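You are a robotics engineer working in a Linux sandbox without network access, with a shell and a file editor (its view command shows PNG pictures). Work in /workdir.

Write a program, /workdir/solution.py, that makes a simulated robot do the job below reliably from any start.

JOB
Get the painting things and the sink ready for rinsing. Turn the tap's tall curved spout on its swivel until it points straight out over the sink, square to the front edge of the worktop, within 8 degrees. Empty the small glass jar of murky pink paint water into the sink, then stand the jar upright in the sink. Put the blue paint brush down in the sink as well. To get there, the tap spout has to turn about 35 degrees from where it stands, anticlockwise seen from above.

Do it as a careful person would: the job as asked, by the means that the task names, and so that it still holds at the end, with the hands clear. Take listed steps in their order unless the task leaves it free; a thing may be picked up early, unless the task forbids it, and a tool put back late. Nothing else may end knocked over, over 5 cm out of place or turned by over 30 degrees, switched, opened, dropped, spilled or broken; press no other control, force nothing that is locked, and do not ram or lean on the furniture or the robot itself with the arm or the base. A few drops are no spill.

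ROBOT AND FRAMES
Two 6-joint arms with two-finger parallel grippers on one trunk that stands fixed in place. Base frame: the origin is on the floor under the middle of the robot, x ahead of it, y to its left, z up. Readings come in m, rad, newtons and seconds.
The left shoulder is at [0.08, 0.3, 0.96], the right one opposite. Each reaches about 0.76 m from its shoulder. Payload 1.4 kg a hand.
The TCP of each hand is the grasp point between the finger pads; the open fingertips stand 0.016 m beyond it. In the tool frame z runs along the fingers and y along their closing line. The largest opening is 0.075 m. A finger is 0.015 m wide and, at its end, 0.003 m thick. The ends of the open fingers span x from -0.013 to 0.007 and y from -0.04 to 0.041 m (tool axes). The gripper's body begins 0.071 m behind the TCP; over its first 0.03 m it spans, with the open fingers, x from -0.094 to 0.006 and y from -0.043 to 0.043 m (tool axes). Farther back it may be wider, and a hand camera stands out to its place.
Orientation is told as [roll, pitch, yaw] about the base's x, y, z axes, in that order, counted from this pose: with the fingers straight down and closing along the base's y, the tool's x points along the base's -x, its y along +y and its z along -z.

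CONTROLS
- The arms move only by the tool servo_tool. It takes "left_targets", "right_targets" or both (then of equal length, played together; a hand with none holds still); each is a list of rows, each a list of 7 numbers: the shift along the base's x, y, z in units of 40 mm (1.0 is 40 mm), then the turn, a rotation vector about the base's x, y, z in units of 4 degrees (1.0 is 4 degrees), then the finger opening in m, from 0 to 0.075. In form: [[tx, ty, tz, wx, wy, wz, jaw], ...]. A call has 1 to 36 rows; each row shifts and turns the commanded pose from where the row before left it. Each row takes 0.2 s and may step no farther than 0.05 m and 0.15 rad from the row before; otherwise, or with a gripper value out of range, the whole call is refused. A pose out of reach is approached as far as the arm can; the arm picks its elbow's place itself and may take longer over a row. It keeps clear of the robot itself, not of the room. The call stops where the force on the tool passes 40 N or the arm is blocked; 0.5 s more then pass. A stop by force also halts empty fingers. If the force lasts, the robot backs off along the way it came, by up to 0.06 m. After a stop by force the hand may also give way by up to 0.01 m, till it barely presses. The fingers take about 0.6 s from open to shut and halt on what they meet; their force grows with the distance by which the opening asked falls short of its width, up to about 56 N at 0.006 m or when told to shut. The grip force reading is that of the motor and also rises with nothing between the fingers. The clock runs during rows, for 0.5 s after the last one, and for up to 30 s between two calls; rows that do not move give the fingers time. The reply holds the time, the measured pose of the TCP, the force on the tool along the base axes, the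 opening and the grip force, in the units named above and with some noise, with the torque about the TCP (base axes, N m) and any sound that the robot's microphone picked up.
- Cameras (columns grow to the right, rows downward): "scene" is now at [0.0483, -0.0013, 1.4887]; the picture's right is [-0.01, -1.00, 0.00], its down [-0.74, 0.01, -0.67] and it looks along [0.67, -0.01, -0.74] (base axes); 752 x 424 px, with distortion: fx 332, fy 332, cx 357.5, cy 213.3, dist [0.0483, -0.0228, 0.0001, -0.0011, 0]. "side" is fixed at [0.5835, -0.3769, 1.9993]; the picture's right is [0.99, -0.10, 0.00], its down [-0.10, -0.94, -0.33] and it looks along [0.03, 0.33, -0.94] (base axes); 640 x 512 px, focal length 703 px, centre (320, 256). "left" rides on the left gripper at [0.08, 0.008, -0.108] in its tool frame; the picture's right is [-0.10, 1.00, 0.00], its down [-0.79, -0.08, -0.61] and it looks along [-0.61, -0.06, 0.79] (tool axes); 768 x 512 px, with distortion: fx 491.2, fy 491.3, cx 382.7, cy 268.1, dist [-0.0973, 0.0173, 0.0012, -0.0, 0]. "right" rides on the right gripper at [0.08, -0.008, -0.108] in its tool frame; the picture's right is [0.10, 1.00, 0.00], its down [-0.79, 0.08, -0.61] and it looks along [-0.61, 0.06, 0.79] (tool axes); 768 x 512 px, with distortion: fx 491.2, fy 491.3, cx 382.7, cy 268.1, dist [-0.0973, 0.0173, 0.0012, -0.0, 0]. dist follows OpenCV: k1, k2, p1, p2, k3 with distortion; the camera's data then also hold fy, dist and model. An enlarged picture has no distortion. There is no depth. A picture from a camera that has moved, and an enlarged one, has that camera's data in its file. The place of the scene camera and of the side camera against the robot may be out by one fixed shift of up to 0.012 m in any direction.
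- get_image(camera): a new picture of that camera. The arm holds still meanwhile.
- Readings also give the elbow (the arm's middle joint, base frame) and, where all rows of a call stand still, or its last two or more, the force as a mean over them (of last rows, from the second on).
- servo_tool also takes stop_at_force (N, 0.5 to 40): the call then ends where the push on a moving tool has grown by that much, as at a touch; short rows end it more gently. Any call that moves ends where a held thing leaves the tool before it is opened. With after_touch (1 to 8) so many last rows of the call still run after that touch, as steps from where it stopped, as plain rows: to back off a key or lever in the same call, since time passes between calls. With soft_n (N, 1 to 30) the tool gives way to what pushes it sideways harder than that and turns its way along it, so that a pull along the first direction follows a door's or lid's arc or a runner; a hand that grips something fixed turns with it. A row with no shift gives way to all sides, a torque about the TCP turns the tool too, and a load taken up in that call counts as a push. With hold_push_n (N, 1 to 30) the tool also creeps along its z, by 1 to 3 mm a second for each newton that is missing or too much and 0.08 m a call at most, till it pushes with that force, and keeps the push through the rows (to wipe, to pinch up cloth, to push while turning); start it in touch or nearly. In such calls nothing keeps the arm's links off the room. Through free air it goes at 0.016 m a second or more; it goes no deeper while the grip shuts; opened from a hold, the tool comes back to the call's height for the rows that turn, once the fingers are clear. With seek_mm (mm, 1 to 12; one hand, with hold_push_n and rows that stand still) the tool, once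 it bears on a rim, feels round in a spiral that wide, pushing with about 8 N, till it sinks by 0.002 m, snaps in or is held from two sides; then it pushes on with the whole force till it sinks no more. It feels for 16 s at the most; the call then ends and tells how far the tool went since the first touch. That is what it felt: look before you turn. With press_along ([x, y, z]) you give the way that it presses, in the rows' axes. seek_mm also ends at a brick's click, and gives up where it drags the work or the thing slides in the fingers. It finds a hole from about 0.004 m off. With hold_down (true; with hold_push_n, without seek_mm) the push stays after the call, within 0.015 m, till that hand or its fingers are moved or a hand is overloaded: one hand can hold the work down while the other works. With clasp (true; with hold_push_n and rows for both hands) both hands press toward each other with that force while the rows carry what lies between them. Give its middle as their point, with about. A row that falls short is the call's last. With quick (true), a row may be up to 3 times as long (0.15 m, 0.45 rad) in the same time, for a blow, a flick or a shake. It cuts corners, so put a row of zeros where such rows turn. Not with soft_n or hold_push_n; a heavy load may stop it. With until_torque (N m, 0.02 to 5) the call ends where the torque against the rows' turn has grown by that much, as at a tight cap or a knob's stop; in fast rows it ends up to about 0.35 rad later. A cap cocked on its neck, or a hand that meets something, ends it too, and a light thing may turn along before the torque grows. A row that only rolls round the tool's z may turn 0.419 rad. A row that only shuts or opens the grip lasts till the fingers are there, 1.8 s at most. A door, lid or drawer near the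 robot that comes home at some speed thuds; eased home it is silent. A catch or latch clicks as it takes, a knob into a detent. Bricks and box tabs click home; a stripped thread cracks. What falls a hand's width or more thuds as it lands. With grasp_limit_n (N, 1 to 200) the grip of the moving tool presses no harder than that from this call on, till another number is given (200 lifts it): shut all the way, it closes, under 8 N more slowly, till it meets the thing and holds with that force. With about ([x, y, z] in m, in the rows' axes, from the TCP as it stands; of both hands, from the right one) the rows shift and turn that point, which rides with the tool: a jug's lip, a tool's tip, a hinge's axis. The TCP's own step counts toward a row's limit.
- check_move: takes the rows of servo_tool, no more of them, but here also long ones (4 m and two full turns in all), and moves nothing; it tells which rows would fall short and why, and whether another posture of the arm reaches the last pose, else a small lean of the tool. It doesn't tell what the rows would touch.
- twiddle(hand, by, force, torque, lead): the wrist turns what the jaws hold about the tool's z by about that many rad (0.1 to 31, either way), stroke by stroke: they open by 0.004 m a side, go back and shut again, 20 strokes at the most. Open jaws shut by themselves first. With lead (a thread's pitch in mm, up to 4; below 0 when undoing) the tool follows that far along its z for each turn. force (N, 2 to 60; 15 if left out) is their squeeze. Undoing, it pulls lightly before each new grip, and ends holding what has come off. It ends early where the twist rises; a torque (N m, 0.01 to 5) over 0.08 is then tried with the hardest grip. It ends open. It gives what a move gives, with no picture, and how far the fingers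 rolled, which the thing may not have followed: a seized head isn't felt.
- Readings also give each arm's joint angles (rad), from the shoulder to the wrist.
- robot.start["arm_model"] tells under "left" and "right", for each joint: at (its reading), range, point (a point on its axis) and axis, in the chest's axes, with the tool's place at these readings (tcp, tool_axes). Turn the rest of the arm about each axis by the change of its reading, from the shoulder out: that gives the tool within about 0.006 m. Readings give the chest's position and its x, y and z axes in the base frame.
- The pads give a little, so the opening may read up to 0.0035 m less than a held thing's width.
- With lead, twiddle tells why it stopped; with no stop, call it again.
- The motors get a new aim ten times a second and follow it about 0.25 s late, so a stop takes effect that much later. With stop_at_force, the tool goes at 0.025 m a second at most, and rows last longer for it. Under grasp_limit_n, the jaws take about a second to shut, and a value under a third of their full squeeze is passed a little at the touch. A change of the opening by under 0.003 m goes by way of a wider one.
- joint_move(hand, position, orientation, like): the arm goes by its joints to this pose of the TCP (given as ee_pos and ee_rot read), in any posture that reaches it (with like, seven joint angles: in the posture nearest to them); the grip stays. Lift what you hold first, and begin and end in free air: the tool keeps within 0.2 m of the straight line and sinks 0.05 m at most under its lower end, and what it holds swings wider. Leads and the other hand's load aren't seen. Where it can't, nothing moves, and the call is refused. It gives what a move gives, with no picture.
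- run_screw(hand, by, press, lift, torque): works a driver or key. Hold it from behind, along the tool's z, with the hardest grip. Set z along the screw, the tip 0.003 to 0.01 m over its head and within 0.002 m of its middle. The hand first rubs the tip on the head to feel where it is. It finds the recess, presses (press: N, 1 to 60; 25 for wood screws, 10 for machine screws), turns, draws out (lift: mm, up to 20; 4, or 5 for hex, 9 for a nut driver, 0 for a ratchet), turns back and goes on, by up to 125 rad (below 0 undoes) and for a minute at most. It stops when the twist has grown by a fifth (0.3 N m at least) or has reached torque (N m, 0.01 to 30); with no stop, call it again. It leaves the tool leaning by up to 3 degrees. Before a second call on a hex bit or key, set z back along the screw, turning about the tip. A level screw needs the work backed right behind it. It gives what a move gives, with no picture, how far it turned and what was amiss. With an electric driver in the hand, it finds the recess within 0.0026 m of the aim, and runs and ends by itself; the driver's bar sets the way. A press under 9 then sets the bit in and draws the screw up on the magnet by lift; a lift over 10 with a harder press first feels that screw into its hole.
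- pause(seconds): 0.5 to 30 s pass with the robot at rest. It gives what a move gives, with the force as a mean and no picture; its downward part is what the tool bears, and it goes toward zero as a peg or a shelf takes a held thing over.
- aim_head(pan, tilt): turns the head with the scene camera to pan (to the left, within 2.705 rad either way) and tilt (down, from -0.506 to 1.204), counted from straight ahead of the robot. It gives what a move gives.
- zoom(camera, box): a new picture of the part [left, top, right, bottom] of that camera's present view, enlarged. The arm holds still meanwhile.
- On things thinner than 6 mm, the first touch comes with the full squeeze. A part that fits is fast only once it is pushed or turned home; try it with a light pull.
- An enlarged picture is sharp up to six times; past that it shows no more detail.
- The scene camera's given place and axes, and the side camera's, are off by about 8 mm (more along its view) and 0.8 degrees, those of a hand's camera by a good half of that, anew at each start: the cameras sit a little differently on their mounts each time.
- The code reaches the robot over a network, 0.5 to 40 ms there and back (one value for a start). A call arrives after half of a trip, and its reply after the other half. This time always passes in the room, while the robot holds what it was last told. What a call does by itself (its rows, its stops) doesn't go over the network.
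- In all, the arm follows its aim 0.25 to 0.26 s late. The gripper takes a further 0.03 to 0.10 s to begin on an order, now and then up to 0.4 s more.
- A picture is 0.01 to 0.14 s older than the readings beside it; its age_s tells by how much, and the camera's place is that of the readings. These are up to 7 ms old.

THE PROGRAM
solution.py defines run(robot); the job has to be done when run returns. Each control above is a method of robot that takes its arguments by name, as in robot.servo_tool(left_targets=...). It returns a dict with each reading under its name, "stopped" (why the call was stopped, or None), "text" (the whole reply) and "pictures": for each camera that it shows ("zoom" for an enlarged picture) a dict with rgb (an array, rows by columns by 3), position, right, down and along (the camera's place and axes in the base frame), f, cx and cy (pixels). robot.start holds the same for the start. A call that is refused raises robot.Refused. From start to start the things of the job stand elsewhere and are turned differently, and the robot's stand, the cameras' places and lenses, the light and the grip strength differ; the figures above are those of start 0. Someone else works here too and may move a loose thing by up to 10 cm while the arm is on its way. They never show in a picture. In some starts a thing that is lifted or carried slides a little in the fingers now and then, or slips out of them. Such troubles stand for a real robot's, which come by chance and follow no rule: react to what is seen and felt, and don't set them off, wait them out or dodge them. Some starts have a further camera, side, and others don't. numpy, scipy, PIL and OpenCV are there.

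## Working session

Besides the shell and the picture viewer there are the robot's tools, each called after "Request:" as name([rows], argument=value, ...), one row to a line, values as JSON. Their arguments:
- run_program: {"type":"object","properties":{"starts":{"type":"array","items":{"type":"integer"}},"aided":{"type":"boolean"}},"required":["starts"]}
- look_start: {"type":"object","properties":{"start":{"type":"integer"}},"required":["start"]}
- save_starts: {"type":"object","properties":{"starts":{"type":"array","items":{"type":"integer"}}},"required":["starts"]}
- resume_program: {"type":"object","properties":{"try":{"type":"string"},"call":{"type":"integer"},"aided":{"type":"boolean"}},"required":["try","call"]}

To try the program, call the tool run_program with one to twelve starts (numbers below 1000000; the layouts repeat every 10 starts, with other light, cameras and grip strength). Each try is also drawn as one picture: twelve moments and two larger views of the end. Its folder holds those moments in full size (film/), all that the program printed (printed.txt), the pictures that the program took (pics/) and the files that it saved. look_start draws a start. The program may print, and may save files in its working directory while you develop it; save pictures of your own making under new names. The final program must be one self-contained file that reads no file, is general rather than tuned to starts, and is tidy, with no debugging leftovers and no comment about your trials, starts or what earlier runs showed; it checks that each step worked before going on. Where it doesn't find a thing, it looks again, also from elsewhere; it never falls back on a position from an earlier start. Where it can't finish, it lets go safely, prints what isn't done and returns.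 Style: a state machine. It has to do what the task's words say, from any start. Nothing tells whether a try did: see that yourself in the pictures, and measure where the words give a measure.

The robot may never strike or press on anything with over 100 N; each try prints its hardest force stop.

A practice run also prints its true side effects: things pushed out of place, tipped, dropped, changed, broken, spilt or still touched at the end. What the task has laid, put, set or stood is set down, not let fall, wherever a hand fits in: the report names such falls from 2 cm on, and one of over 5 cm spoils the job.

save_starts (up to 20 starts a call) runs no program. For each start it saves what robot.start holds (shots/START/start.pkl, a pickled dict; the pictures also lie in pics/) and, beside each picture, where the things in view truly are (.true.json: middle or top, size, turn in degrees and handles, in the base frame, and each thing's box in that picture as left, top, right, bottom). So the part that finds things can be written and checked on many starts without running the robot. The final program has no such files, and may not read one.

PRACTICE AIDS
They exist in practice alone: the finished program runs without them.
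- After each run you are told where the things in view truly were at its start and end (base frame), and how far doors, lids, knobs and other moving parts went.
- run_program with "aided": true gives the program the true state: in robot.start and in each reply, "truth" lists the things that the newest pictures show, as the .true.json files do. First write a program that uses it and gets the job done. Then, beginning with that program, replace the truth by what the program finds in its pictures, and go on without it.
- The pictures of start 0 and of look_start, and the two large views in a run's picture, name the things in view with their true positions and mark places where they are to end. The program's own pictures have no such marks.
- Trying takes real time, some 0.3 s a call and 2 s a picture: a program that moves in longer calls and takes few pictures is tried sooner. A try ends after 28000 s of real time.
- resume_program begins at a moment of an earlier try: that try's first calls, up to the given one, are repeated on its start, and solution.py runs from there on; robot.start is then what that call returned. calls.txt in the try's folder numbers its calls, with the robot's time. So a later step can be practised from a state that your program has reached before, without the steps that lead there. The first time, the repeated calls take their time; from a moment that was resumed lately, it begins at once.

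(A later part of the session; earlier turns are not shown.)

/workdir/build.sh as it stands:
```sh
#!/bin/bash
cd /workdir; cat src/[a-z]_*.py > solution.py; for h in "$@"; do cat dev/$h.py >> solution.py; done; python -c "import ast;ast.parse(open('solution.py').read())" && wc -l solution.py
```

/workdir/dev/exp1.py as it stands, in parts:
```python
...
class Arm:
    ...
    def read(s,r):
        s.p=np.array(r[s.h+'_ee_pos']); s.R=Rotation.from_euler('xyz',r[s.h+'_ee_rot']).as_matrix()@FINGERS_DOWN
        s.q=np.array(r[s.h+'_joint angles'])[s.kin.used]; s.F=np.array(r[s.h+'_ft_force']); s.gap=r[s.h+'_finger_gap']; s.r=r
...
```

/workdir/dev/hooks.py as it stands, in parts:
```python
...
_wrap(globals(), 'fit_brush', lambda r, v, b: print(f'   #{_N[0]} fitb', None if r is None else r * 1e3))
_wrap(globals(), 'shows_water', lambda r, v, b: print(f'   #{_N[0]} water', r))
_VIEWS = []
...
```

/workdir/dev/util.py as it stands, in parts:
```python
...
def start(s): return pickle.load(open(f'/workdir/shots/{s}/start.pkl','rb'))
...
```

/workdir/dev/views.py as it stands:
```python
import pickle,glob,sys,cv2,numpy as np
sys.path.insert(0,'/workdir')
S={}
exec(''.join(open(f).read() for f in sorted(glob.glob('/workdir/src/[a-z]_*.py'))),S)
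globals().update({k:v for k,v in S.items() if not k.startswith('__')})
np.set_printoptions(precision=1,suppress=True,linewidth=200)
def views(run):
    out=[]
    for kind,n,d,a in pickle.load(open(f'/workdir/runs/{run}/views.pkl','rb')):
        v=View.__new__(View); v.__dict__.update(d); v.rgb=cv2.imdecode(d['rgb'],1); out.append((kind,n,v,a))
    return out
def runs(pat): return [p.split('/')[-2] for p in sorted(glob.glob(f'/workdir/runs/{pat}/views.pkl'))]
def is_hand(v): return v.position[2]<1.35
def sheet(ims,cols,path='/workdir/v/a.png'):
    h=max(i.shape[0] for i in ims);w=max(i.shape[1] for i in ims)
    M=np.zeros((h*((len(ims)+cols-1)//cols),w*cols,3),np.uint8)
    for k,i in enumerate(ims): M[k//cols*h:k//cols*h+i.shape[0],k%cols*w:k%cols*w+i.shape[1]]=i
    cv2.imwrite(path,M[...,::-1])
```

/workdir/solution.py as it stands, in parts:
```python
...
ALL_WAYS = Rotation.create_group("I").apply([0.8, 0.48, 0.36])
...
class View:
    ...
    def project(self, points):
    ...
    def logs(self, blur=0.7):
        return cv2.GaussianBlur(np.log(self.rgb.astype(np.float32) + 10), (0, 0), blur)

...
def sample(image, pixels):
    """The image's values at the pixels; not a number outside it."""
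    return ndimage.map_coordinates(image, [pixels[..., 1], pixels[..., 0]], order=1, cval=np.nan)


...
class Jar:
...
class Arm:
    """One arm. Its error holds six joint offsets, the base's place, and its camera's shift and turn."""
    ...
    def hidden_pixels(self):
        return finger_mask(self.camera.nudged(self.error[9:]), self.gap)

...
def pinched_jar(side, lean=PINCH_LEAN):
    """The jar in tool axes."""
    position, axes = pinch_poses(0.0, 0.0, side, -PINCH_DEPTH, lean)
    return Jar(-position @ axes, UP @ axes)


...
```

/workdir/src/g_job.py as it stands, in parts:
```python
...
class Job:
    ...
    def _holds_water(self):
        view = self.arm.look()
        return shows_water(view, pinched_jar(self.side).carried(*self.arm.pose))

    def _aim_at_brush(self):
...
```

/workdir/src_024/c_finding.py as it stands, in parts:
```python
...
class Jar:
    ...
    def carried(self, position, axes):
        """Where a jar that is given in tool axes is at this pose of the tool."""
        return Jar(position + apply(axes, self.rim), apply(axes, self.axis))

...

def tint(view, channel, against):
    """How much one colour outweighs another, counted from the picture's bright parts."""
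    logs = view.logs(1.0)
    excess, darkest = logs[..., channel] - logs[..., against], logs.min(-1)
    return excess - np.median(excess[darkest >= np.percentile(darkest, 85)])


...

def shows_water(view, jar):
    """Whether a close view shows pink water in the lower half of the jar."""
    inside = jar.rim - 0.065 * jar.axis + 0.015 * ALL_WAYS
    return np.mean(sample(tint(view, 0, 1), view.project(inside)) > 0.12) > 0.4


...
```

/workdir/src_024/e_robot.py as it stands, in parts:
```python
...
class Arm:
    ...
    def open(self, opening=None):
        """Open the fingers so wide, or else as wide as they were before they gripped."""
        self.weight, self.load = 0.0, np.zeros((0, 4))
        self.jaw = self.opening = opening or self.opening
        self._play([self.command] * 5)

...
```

Request:
run_program(starts=[2310,4521,6732,8943,1154,3365,5576,7787,9998,12209,14424,16635])

```text
start 2310: the program ran to its end; ended at 300 s after 112 calls; force stops 0; side effects: none; picture: runs/028_start2310/film.png
truly, at the start (base frame, m): tap spout middle [0.848, -0.155, 1.182], turned to -35.0 degrees (shut 0.0, open 60.0); rinse jar middle [0.409, -0.11, 0.958], turned 170.0 degrees; sink bowl middle [0.679, -0.2, 0.752], turned -90.0 degrees; sink bowl inside top [0.677, -0.2, 0.74], turned -90.0 degrees; blue wash brush middle [0.404, 0.121, 0.914], turned -69.0 degrees; mug middle [0.6, 0.391, 0.957], turned -60.0 degrees; cupboard door middle [0.411, 0.528, 0.515], turned to 0.0 degrees (shut 0.0, open 94.0)
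truly, at the end (base frame, m): tap spout middle [0.834, -0.198, 1.182], turned to -1.2 degrees (shut 0.0, open 60.0); rinse jar middle [0.593, -0.35, 0.788], turned 62.0 degrees; sink bowl middle [0.679, -0.2, 0.752], turned -90.0 degrees; sink bowl inside top [0.677, -0.2, 0.74], turned -90.0 degrees; blue wash brush middle [0.694, -0.119, 0.744], turned -120.0 degrees
truly, parts that move: tap spout turns from 0 (shut) to 60 (open) degrees: -35 at the start, -35 to -1.1 on the way, -1.2 at the end; cupboard door turns from 0 (shut) to 94 (open) degrees: 0 at the start, 0 to 0 on the way, 0 at the end; tap lever turns from 0 (shut) to 40 (open) degrees: 0 at the start, 0 to 0 on the way, 0 at the end; right sink cupboard door turns from 0 (shut) to 94 (open) degrees: 0 at the start, 0 to 0 on the way, 0 at the end; left sink cupboard door turns from 0 (shut) to 94 (open) degrees: 0 at the start, 0 to 0 on the way, 0 at the end

start 4521: the program ran to its end; ended at 285 s after 108 calls; force stops 0; side effects: none; picture: runs/028_start4521/film.png
truly, at the start (base frame, m): tap spout middle [0.798, -0.255, 1.182], turned to -35.0 degrees (shut 0.0, open 60.0); rinse jar middle [0.352, -0.273, 0.958], turned -169.0 degrees; sink bowl middle [0.629, -0.3, 0.752], turned -90.0 degrees; sink bowl inside top [0.627, -0.3, 0.74], turned -90.0 degrees; blue wash brush middle [0.451, -0.015, 0.914], turned -3.0 degrees; mug middle [0.55, 0.288, 0.957], turned -60.0 degrees; tap lever middle [0.862, -0.36, 0.982], turned to 0.0 degrees (shut 0.0, open 40.0); plug middle [0.856, -0.11, 0.926], turned -90.0 degrees; water jug middle [0.65, 0.438, 1.015], turned -90.0 degrees
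truly, at the end (base frame, m): tap spout middle [0.784, -0.299, 1.182], turned to -0.9 degrees (shut 0.0, open 60.0); rinse jar middle [0.538, -0.437, 0.788], turned 105.0 degrees; sink bowl middle [0.629, -0.3, 0.752], turned -90.0 degrees; sink bowl inside top [0.627, -0.3, 0.74], turned -90.0 degrees; blue wash brush middle [0.641, -0.213, 0.744], turned 59.0 degrees; mug middle [0.55, 0.288, 0.957], turned -60.0 degrees
truly, parts that move: tap spout turns from 0 (shut) to 60 (open) degrees: -35 at the start, -35 to -0.9 on the way, -0.9 at the end; tap lever turns from 0 (shut) to 40 (open) degrees: 0 at the start, 0 to 0 on the way, 0 at the end; right sink cupboard door turns from 0 (shut) to 94 (open) degrees: 0 at the start, 0 to 0 on the way, 0 at the end; left sink cupboard door turns from 0 (shut) to 94 (open) degrees: 0 at the start, 0 to 0 on the way, 0 at the end

start 6732: the program ran to its end; ended at 322 s after 120 calls; force stops 0; side effects: none; picture: runs/028_start6732/film.png
truly, at the start (base frame, m): tap spout middle [0.848, -0.055, 1.182], turned to -35.0 degrees (shut 0.0, open 60.0); rinse jar middle [0.41, -0.279, 0.958], turned -82.0 degrees; sink bowl middle [0.679, -0.1, 0.752], turned -90.0 degrees; sink bowl inside top [0.677, -0.1, 0.74], turned -90.0 degrees; blue wash brush middle [0.413, -0.124, 0.914], turned -79.0 degrees; mug middle [0.6, 0.261, 0.957], turned -60.0 degrees; water jug middle [0.7, 0.411, 1.015], turned -90.0 degrees
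truly, at the end (base frame, m): tap spout middle [0.834, -0.095, 1.182], turned to -3.8 degrees (shut 0.0, open 60.0); rinse jar middle [0.632, -0.232, 0.788], turned -128.0 degrees; sink bowl middle [0.679, -0.1, 0.752], turned -90.0 degrees; sink bowl inside top [0.677, -0.1, 0.74], turned -90.0 degrees; blue wash brush middle [0.64, -0.037, 0.744], turned -89.0 degrees
truly, parts that move: tap spout turns from 0 (shut) to 60 (open) degrees: -35 at the start, -35 to -3.8 on the way, -3.8 at the end; tap lever turns from 0 (shut) to 40 (open) degrees: 0 at the start, 0 to 0 on the way, 0 at the end; left sink cupboard door turns from 0 (shut) to 94 (open) degrees: 0 at the start, 0 to 0 on the way, 0 at the end
PICK_BRUSH: the brush is not where it was

start 8943: the program ran to its end; ended at 402 s after 150 calls; force stops 0; side effects: none; picture: runs/028_start8943/film.png
truly, at the start (base frame, m): tap spout middle [0.848, -0.255, 1.182], turned to -35.0 degrees (shut 0.0, open 60.0); rinse jar middle [0.41, -0.103, 0.958], turned 41.0 degrees; sink bowl middle [0.679, -0.3, 0.752], turned -90.0 degrees; sink bowl inside top [0.677, -0.3, 0.74], turned -90.0 degrees; blue wash brush middle [0.551, 0.075, 0.914], turned 57.0 degrees; mug middle [0.6, 0.404, 0.957], turned -60.0 degrees; cupboard door middle [0.411, 0.428, 0.515], turned to 0.0 degrees (shut 0.0, open 94.0)
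truly, at the end (base frame, m): tap spout middle [0.834, -0.298, 1.182], turned to -1.7 degrees (shut 0.0, open 60.0); rinse jar middle [0.595, -0.419, 0.788], turned -24.0 degrees; sink bowl middle [0.679, -0.3, 0.752], turned -90.0 degrees; sink bowl inside top [0.677, -0.3, 0.74], turned -90.0 degrees; blue wash brush middle [0.645, -0.268, 0.744], turned 91.0 degrees
truly, parts that move: tap spout turns from 0 (shut) to 60 (open) degrees: -35 at the start, -35 to -1.7 on the way, -1.7 at the end; cupboard door turns from 0 (shut) to 94 (open) degrees: 0 at the start, 0 to 0 on the way, 0 at the end; tap lever turns from 0 (shut) to 40 (open) degrees: 0 at the start, 0 to 0 on the way, 0 at the end; right sink cupboard door turns from 0 (shut) to 94 (open) degrees: 0 at the start, 0 to 0 on the way, 0 at the end; left sink cupboard door turns from 0 (shut) to 94 (open) degrees: 0 at the start, 0 to 0 on the way, 0 at the end
PICK_BRUSH: the brush is not where it was

start 1154: the program ran to its end; ended at 321 s after 121 calls; force stops 0; side effects: none; picture: runs/028_start1154/film.png
truly, at the start (base frame, m): tap spout middle [0.848, 0.045, 1.182], turned to -35.0 degrees (shut 0.0, open 60.0); rinse jar middle [0.401, 0.133, 0.958], turned 176.0 degrees; sink bowl middle [0.679, 0.0, 0.752], turned -90.0 degrees; sink bowl inside top [0.677, 0.0, 0.74], turned -90.0 degrees; blue wash brush middle [0.526, 0.372, 0.914], turned 18.0 degrees
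truly, at the end (base frame, m): tap spout middle [0.834, 0.001, 1.182], turned to -1.1 degrees (shut 0.0, open 60.0); rinse jar middle [0.592, 0.041, 0.788], turned 152.0 degrees; sink bowl middle [0.679, 0.0, 0.752], turned -90.0 degrees; sink bowl inside top [0.677, 0.0, 0.74], turned -90.0 degrees; blue wash brush middle [0.713, 0.11, 0.744], turned -29.0 degrees
truly, parts that move: tap spout turns from 0 (shut) to 60 (open) degrees: -35 at the start, -35 to -1.1 on the way, -1.1 at the end; tap lever turns from 0 (shut) to 40 (open) degrees: 0 at the start, 0 to 0 on the way, 0 at the end; left sink cupboard door turns from 0 (shut) to 94 (open) degrees: 0 at the start, 0 to 0 on the way, 0 at the end

start 3365: the program ran to its end; ended at 362 s after 134 calls; force stops 0; side effects: none; picture: runs/028_start3365/film.png
truly, at the start (base frame, m): tap spout middle [0.848, -0.055, 1.182], turned to -35.0 degrees (shut 0.0, open 60.0); rinse jar middle [0.406, -0.089, 0.958], turned 104.0 degrees; sink bowl middle [0.679, -0.1, 0.752], turned -90.0 degrees; sink bowl inside top [0.677, -0.1, 0.74], turned -90.0 degrees; blue wash brush middle [0.436, 0.225, 0.914], turned 179.0 degrees; mug middle [0.6, 0.519, 0.957], turned -60.0 degrees
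truly, at the end (base frame, m): tap spout middle [0.834, -0.094, 1.182], turned to -4.5 degrees (shut 0.0, open 60.0); rinse jar middle [0.588, -0.241, 0.788], turned 12.0 degrees; sink bowl middle [0.679, -0.1, 0.752], turned -90.0 degrees; sink bowl inside top [0.677, -0.1, 0.74], turned -90.0 degrees; blue wash brush middle [0.648, -0.015, 0.744], turned 89.0 degrees; mug middle [0.6, 0.519, 0.957], turned -60.0 degrees
truly, parts that move: tap spout turns from 0 (shut) to 60 (open) degrees: -35 at the start, -35 to -4.5 on the way, -4.5 at the end; tap lever turns from 0 (shut) to 40 (open) degrees: 0 at the start, 0 to 0 on the way, 0 at the end; right sink cupboard door turns from 0 (shut) to 94 (open) degrees: 0 at the start, 0 to 0 on the way, 0 at the end; left sink cupboard door turns from 0 (shut) to 94 (open) degrees: 0 at the start, 0 to 0 on the way, 0 at the end

start 5576: the program ran to its end; ended at 331 s after 120 calls; force stops 0; side effects: none; picture: runs/028_start5576/film.png
truly, at the start (base frame, m): tap spout middle [0.798, -0.205, 1.182], turned to -35.0 degrees (shut 0.0, open 60.0); rinse jar middle [0.35, -0.218, 0.958], turned 95.0 degrees; sink bowl middle [0.629, -0.25, 0.752], turned -90.0 degrees; sink bowl inside top [0.627, -0.25, 0.74], turned -90.0 degrees; blue wash brush middle [0.371, 0.052, 0.914], turned 108.0 degrees; mug middle [0.55, 0.369, 0.957], turned -60.0 degrees; tap lever middle [0.862, -0.31, 0.982], turned to 0.0 degrees (shut 0.0, open 40.0); water jug middle [0.65, 0.519, 1.015], turned -90.0 degrees; plug middle [0.856, -0.06, 0.926], turned -90.0 degrees
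truly, at the end (base frame, m): tap spout middle [0.784, -0.248, 1.182], turned to -1.4 degrees (shut 0.0, open 60.0); rinse jar middle [0.654, -0.382, 0.788], turned 34.0 degrees; sink bowl middle [0.629, -0.25, 0.752], turned -90.0 degrees; sink bowl inside top [0.627, -0.25, 0.74], turned -90.0 degrees; blue wash brush middle [0.667, -0.162, 0.744], turned 30.0 degrees; mug middle [0.55, 0.369, 0.957], turned -60.0 degrees
truly, parts that move: tap spout turns from 0 (shut) to 60 (open) degrees: -35 at the start, -35 to -1.4 on the way, -1.4 at the end; tap lever turns from 0 (shut) to 40 (open) degrees: 0 at the start, 0 to 0 on the way, 0 at the end

start 7787: the program ran to its end; ended at 387 s after 148 calls; force stops 0; side effects: none; picture: runs/028_start7787/film.png
truly, at the start (base frame, m): tap spout middle [0.848, 0.045, 1.182], turned to -35.0 degrees (shut 0.0, open 60.0); rinse jar middle [0.404, -0.12, 0.958], turned 33.0 degrees; sink bowl middle [0.679, 0.0, 0.752], turned -90.0 degrees; sink bowl inside top [0.677, 0.0, 0.74], turned -90.0 degrees; blue wash brush middle [0.401, 0.04, 0.914], turned -74.0 degrees; mug middle [0.6, 0.41, 0.957], turned -60.0 degrees
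truly, at the end (base frame, m): tap spout middle [0.834, 0.002, 1.182], turned to -1.6 degrees (shut 0.0, open 60.0); rinse jar middle [0.589, -0.029, 0.788], turned 81.0 degrees; sink bowl middle [0.679, 0.0, 0.752], turned -90.0 degrees; sink bowl inside top [0.677, 0.0, 0.74], turned -90.0 degrees; blue wash brush middle [0.666, -0.079, 0.744], turned -90.0 degrees; mug middle [0.6, 0.41, 0.957], turned -60.0 degrees
truly, parts that move: tap spout turns from 0 (shut) to 60 (open) degrees: -35 at the start, -35 to -1.6 on the way, -1.6 at the end; tap lever turns from 0 (shut) to 40 (open) degrees: 0 at the start, 0 to 0 on the way, 0 at the end; right sink cupboard door turns from 0 (shut) to 94 (open) degrees: 0 at the start, 0 to 0 on the way, 0 at the end
PICK_BRUSH: the brush is not where it was

start 9998: the program ran to its end; ended at 419 s after 155 calls; force stops 0; side effects: none; picture: runs/028_start9998/film.png
truly, at the start (base frame, m): tap spout middle [0.848, -0.055, 1.182], turned to -35.0 degrees (shut 0.0, open 60.0); rinse jar middle [0.409, -0.195, 0.958], turned 16.0 degrees; sink bowl middle [0.679, -0.1, 0.752], turned -90.0 degrees; sink bowl inside top [0.677, -0.1, 0.74], turned -90.0 degrees; blue wash brush middle [0.43, 0.015, 0.914], turned -90.0 degrees; mug middle [0.6, 0.395, 0.957], turned -60.0 degrees
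truly, at the end (base frame, m): tap spout middle [0.834, -0.097, 1.182], turned to -1.9 degrees (shut 0.0, open 60.0); rinse jar middle [0.588, -0.128, 0.788], turned 65.0 degrees; sink bowl middle [0.679, -0.1, 0.752], turned -90.0 degrees; sink bowl inside top [0.677, -0.1, 0.74], turned -90.0 degrees; blue wash brush middle [0.736, -0.218, 0.744], turned -148.0 degrees; mug middle [0.6, 0.395, 0.957], turned -60.0 degrees
truly, parts that move: tap spout turns from 0 (shut) to 60 (open) degrees: -35 at the start, -35.2 to -1.9 on the way, -1.9 at the end; tap lever turns from 0 (shut) to 40 (open) degrees: 0 at the start, 0 to 0 on the way, 0 at the end; right sink cupboard door turns from 0 (shut) to 94 (open) degrees: 0 at the start, 0 to 0 on the way, 0 at the end
EMPTY_JAR: water is left in the jar

start 12209: the program ran to its end; ended at 292 s after 111 calls; force stops 0; side effects: none; picture: runs/028_start12209/film.png
truly, at the start (base frame, m): tap spout middle [0.798, -0.205, 1.182], turned to -35.0 degrees (shut 0.0, open 60.0); rinse jar middle [0.355, -0.263, 0.958], turned -91.0 degrees; sink bowl middle [0.629, -0.25, 0.752], turned -90.0 degrees; sink bowl inside top [0.627, -0.25, 0.74], turned -90.0 degrees; blue wash brush middle [0.38, -0.117, 0.914], turned -90.0 degrees; mug middle [0.55, 0.262, 0.957], turned -60.0 degrees; tap lever middle [0.862, -0.31, 0.982], turned to 0.0 degrees (shut 0.0, open 40.0); water jug middle [0.65, 0.413, 1.015], turned -90.0 degrees; plug middle [0.856, -0.06, 0.926], turned -90.0 degrees
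truly, at the end (base frame, m): tap spout middle [0.784, -0.25, 1.182], turned to 0.1 degrees (shut 0.0, open 60.0); rinse jar middle [0.655, -0.391, 0.788], turned -109.0 degrees; sink bowl middle [0.629, -0.25, 0.752], turned -90.0 degrees; sink bowl inside top [0.627, -0.25, 0.74], turned -90.0 degrees; blue wash brush middle [0.614, -0.195, 0.744], turned -104.0 degrees; mug middle [0.55, 0.262, 0.957], turned -60.0 degrees
truly, parts that move: tap spout turns from 0 (shut) to 60 (open) degrees: -35 at the start, -35 to 0.1 on the way, 0.1 at the end; tap lever turns from 0 (shut) to 40 (open) degrees: 0 at the start, 0 to 0 on the way, 0 at the end; left sink cupboard door turns from 0 (shut) to 94 (open) degrees: 0 at the start, 0 to 0 on the way, 0 at the end

start 14424: the program ran to its end; ended at 322 s after 119 calls; force stops 0; side effects: none; picture: runs/028_start14424/film.png
truly, at the start (base frame, m): tap spout middle [0.848, 0.045, 1.182], turned to -35.0 degrees (shut 0.0, open 60.0); rinse jar middle [0.401, 0.133, 0.958], turned 176.0 degrees; sink bowl middle [0.679, 0.0, 0.752], turned -90.0 degrees; sink bowl inside top [0.677, 0.0, 0.74], turned -90.0 degrees; blue wash brush middle [0.526, 0.372, 0.914], turned 18.0 degrees
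truly, at the end (base frame, m): tap spout middle [0.834, 0.002, 1.182], turned to -1.3 degrees (shut 0.0, open 60.0); rinse jar middle [0.588, 0.028, 0.788], turned 129.0 degrees; sink bowl middle [0.679, 0.0, 0.752], turned -90.0 degrees; sink bowl inside top [0.677, 0.0, 0.74], turned -90.0 degrees; blue wash brush middle [0.718, 0.11, 0.744], turned -31.0 degrees
truly, parts that move: tap spout turns from 0 (shut) to 60 (open) degrees: -35 at the start, -35 to -1.3 on the way, -1.3 at the end; tap lever turns from 0 (shut) to 40 (open) degrees: 0 at the start, 0 to 0 on the way, 0 at the end; left sink cupboard door turns from 0 (shut) to 94 (open) degrees: 0 at the start, 0 to 0 on the way, 0 at the end

start 16635: the program ran to its end; ended at 363 s after 138 calls; force stops 0; side effects: none; picture: runs/028_start16635/film.png
truly, at the start (base frame, m): tap spout middle [0.848, -0.055, 1.182], turned to -35.0 degrees (shut 0.0, open 60.0); rinse jar middle [0.406, -0.089, 0.958], turned 104.0 degrees; sink bowl middle [0.679, -0.1, 0.752], turned -90.0 degrees; sink bowl inside top [0.677, -0.1, 0.74], turned -90.0 degrees; blue wash brush middle [0.436, 0.225, 0.914], turned 179.0 degrees; mug middle [0.6, 0.519, 0.957], turned -60.0 degrees
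truly, at the end (base frame, m): tap spout middle [0.834, -0.093, 1.182], turned to -5.0 degrees (shut 0.0, open 60.0); rinse jar middle [0.605, -0.217, 0.788], turned 31.0 degrees; sink bowl middle [0.679, -0.1, 0.752], turned -90.0 degrees; sink bowl inside top [0.677, -0.1, 0.74], turned -90.0 degrees; blue wash brush middle [0.673, -0.015, 0.744], turned 105.0 degrees; mug middle [0.6, 0.519, 0.957], turned -60.0 degrees
truly, parts that move: tap spout turns from 0 (shut) to 60 (open) degrees: -35 at the start, -35 to -4.9 on the way, -5 at the end; tap lever turns from 0 (shut) to 40 (open) degrees: 0 at the start, 0 to 0 on the way, 0 at the end; left sink cupboard door turns from 0 (shut) to 94 (open) degrees: 0 at the start, 0 to 0 on the way, 0 at the end
```

```bash
cd /workdir; grep -n "pause\|get_image" runs/028_start9998/calls.txt | sed -n '14,40p' | cut -c1-70 | tr '\n' ';'; echo; ls runs/028_start9998/pics | grep png | tr '\n' ' '
```

```text
34:34 92.2 s get_image;36:36 98.4 s get_image;38:38 104.8 s get_image;40:40 111.1 s get_image;43:43 119.9 s get_image;61:61 168.3 s get_image;76:76 208.5 s get_image;81:81 223.8 s get_image;89:89 239.4 s get_image;95:95 266.8 s pause;97:97 272.9 s get_image;106:106 295.8 s get_image;111:111 308.9 s get_image;129:129 362.4 s get_image;135:135 374.9 s get_image;141:141 383.5 s get_image;153:153 418.5 s get_image;
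000_left.png 000_right.png 000_scene.png 000_side.png 010_scene.png 013_scene.png 014_scene.png 015_zoom.png 016_zoom.png 019_left.png 022_left.png 025_left.png 028_left.png 032_scene.png 033_zoom.png 034_zoom.png 037_right.png 040_right.png 043_right.png 046_right.png 049_right.png 052_right.png 055_right.png 059_scene.png 060_zoom.png 061_zoom.png 082_scene.png 083_zoom.png 084_zoom.png 100_scene.png 101_zoom.png 102_zoom.png 106_right.png 115_right.png 125_right.png 135_scene.png 136_zoom.png 137_zoom.png 140_right.png 161_scene.png 162_zoom.png 163_zoom.png 167_right.png 174_right.png 187_scene.png 188_zoom.png 189_zoom.png 
```

```bash
cd /workdir; python - <<'E'
import cv2,numpy as np,glob
def cell(p,w=380,h=240,t=None):
    im=cv2.resize(cv2.imread(p),(w,h),interpolation=cv2.INTER_AREA); cv2.putText(im,t or p.split('/')[-1],(3,16),0,0.55,(0,255,255),1); return im
d='runs/028_start9998/pics/'
cv2.imwrite('v/a.png',np.hstack([cell(d+n+'.png') for n in ('115_right','125_right','137_zoom','140_right')]))
ims=[]
for r in sorted(glob.glob('runs/028*'),key=lambda r:int(r[14:])):
    calls=open(r+'/calls.txt').read()
    z=sorted(glob.glob(r+'/pics/*_scene.png'))
    last=int(z[-1].split('/')[-1][:3]); zs=[p for p in sorted(glob.glob(r+'/pics/*_zoom.png'))]
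    ims.append(cell(zs[-1],360,203,r[14:]))
cv2.imwrite('v/b.png',np.vstack([np.hstack(ims[k:k+4]) for k in (0,4,8)]))
E
```

```text
(no output)
```

View /workdir/v/a.png

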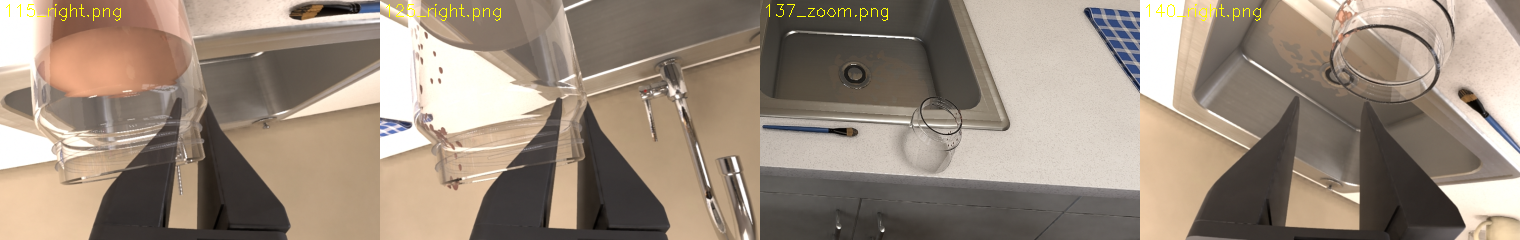

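View /workdir/v/b.png

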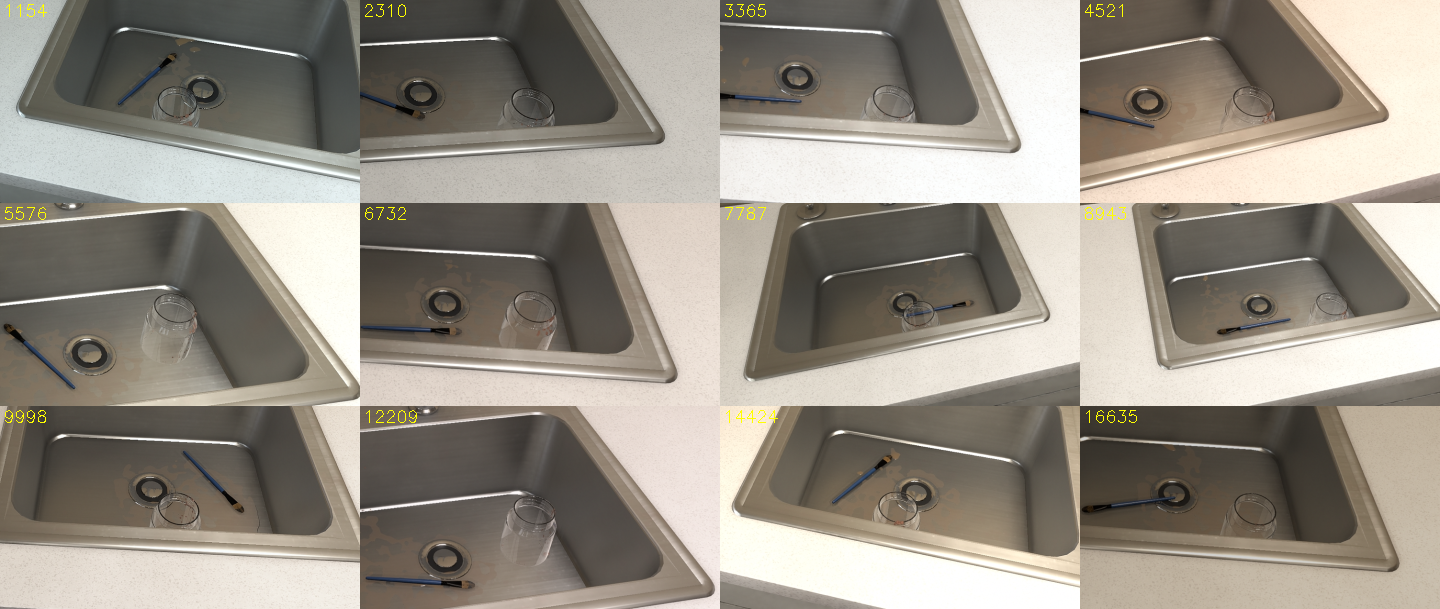

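```bash
cd /workdir; cp solution.py dev/solution_028.py; cp -r src src_028; cat > dev/t62.py <<'E'
from views import *
import pickle
rows=[]
for r in runs('01[5-9]*')+runs('02[0-7]*'):
    flags=[l.split()[-1]=='True' for l in open(f'/workdir/runs/{r}/printed.txt') if ' water ' in l and l.startswith(' ')]
    for (kind,n,v,a),f in zip([x for x in views(r) if x[0]=='shows_water'],flags):
        jar=Jar(a[0]['rim'],a[0]['axis']); L=v.logs(1.0)
        px=v.project(jar.rim-0.065*jar.axis+0.015*ALL_WAYS)
        c=np.stack([sample(L[...,k],px) for k in range(3)],-1)
        d=L.min(-1); white=np.median(L[d>=np.percentile(d,85)],0); black=np.median(L[L.max(-1)<=np.percentile(L.max(-1),15)],0)
        rows.append((f,r,c,white,black))
pickle.dump(rows,open('/tmp/water.pkl','wb'))
F=np.array([x[0] for x in rows])
for name,ref in (('white',lambda x:x[3]),('none',lambda x:0*x[3]),('black',lambda x:x[4])):
  for k in (0,0.3,0.5,0.7,1.0):
    w=np.array([1,-1-k,k]); m=np.array([np.nanpercentile((x[2]-ref(x))@w,60) for x in rows])
    print(f'{name} k={k} full {m[F].mean():.3f}±{m[F].std():.3f} min {m[F].min():.3f} | empty {m[~F].mean():.3f}±{m[~F].std():.3f} max {m[~F].max():.3f} | sep {(m[F].mean()-m[~F].mean())/(m[F].std()+m[~F].std()):.1f}')
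print(F.sum(),(~F).sum())
E
cd dev; OMP_NUM_THREADS=1 python t62.py
```

```text
white k=0 full 0.256±0.026 min 0.171 | empty 0.020±0.025 max 0.093 | sep 4.6
white k=0.3 full 0.209±0.021 min 0.143 | empty 0.013±0.017 max 0.073 | sep 5.1
white k=0.5 full 0.177±0.019 min 0.124 | empty 0.008±0.014 max 0.061 | sep 5.2
white k=0.7 full 0.146±0.017 min 0.106 | empty 0.004±0.013 max 0.047 | sep 4.7
white k=1.0 full 0.099±0.018 min 0.059 | empty -0.001±0.017 max 0.046 | sep 2.9
none k=0 full 0.294±0.038 min 0.123 | empty 0.068±0.041 max 0.140 | sep 2.8
none k=0.3 full 0.229±0.031 min 0.088 | empty 0.040±0.033 max 0.097 | sep 3.0
none k=0.5 full 0.185±0.026 min 0.065 | empty 0.021±0.028 max 0.069 | sep 3.0
none k=0.7 full 0.142±0.024 min 0.042 | empty 0.002±0.024 max 0.043 | sep 2.9
none k=1.0 full 0.077±0.023 min 0.008 | empty -0.024±0.021 max 0.014 | sep 2.3
black k=0 full 0.231±0.010 min 0.175 | empty 0.027±0.014 max 0.058 | sep 8.4
black k=0.3 full 0.183±0.008 min 0.139 | empty 0.013±0.009 max 0.029 | sep 10.0
black k=0.5 full 0.152±0.008 min 0.117 | empty 0.004±0.007 max 0.022 | sep 9.8
black k=0.7 full 0.120±0.009 min 0.088 | empty -0.004±0.007 max 0.017 | sep 7.6
black k=1.0 full 0.073±0.013 min 0.027 | empty -0.015±0.010 max 0.008 | sep 3.9
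101 75
```

```bash
cd /workdir; python - <<'E'
p='src/c_finding.py'; s=open(p).read()
def rep(a,b):
    global s
    assert s.count(a)==1,a
    s=s.replace(a,b)
rep('''def tint(view, channel, against):
    """How much one colour outweighs another, counted from the picture's bright parts."""
''','''def tint(view, channel, against, grey=None):
    """How much one colour outweighs another, counted from the grey pixels, or else from the brightest."""
''')
rep('''    return excess - np.median(excess[darkest >= np.percentile(darkest, 85)])
''','''    return excess - np.median(excess[darkest >= np.percentile(darkest, 85) if grey is None else grey])
''')
rep('''def shows_water(view, jar):
    """Whether a close view shows pink water in the lower half of the jar."""
''','''def shows_water(view, jar, fingers):
    """Whether a close view shows the lower half of the jar pinker than the pixels of the grey fingers."""
''')
rep("sample(tint(view, 0, 1), view.project(inside))","sample(tint(view, 0, 1, fingers), view.project(inside))")
open(p,'w').write(s)
p='src/g_job.py'; s=open(p).read()
rep("carried(*self.arm.pose))\n","carried(*self.arm.pose), self.arm.hidden_pixels())\n")
open(p,'w').write(s)
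p='dev/hooks.py'; s=open(p).read()
rep("'shows_water', lambda r, v, b: print","'shows_water', lambda r, v, b, m: print")
open(p,'w').write(s)
E
cat > dev/t63.py <<'E'
from views import *
import pickle,types,json
st=pickle.load(open(sorted(glob.glob('/workdir/shots/*/start.pkl'))[0],'rb'))
arms={s:Arm(types.SimpleNamespace(start=st),s) for s in ('left','right')}
for a in arms.values(): a.gap=0.011
masks={s:a.hidden_pixels() for s,a in arms.items()}
res={True:[],False:[]}; bad=0
for r in runs('01[5-9]*')+runs('02[0-7]*'):
    flags=[l.split()[-1]=='True' for l in open(f'/workdir/runs/{r}/printed.txt') if ' water ' in l and l.startswith(' ')]
    for (kind,n,v,a),f in zip([x for x in views(r) if x[0]=='shows_water'],flags):
        jar=Jar(a[0]['rim'],a[0]['axis']); m=min(masks.values(),key=lambda m:v.rgb[m].mean())
        bad+=shows_water(v,jar,m)!=f
        res[f].append(np.nanpercentile(sample(tint(v,0,1,m),v.project(jar.rim-0.065*jar.axis+0.015*ALL_WAYS)),60))
for f,x in res.items(): print(f,len(x),'%.3f ± %.3f  %.3f..%.3f'%(np.mean(x),np.std(x),min(x),max(x)))
print('changed',bad)
v=copy.copy(arms['right'].camera)
for n in ('115','125'):
    v.rgb=cv2.imread(f'/workdir/runs/028_start9998/pics/{n}_right.png')[...,::-1]
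    for side in (1,-1):
        jar=pinched_jar(side); px=v.project(jar.rim-0.065*jar.axis+0.015*ALL_WAYS)
        if px[:,0].mean()<380: print(n,'old %.3f new %.3f'%tuple(np.nanpercentile(sample(tint(v,0,1,m),px),60) for m in (None,masks['right'])),shows_water(v,jar,masks['right']))
E
(cd dev; OMP_NUM_THREADS=1 python t63.py); awk 'length>120{print FILENAME": "FNR}' src/*.py; bash build.sh; md5sum solution.py
```

```text
True 101 0.206 ± 0.011  0.167..0.247
False 75 -0.017 ± 0.011  -0.041..0.008
changed 0
115 old 0.261 new 0.194 True
125 old 0.117 new -0.017 False
1469 solution.py
7df872b1beebd2c80e0760aa017d6945  solution.py
```

```bash
cd /workdir; sed -i 's/view.project(inside)) > 0.12) > 0.4/view.project(inside)) > 0.09) > 0.4/' src/c_finding.py; (cd dev; OMP_NUM_THREADS=1 python t63.py | grep changed); bash build.sh; grep -n "project(inside)" solution.py; md5sum solution.py
```

```text
changed 0
1469 solution.py
433:    return np.mean(sample(tint(view, 0, 1, fingers), view.project(inside)) > 0.09) > 0.4
9f664bbd6329b2da790b22d23dbdd87f  solution.py
```

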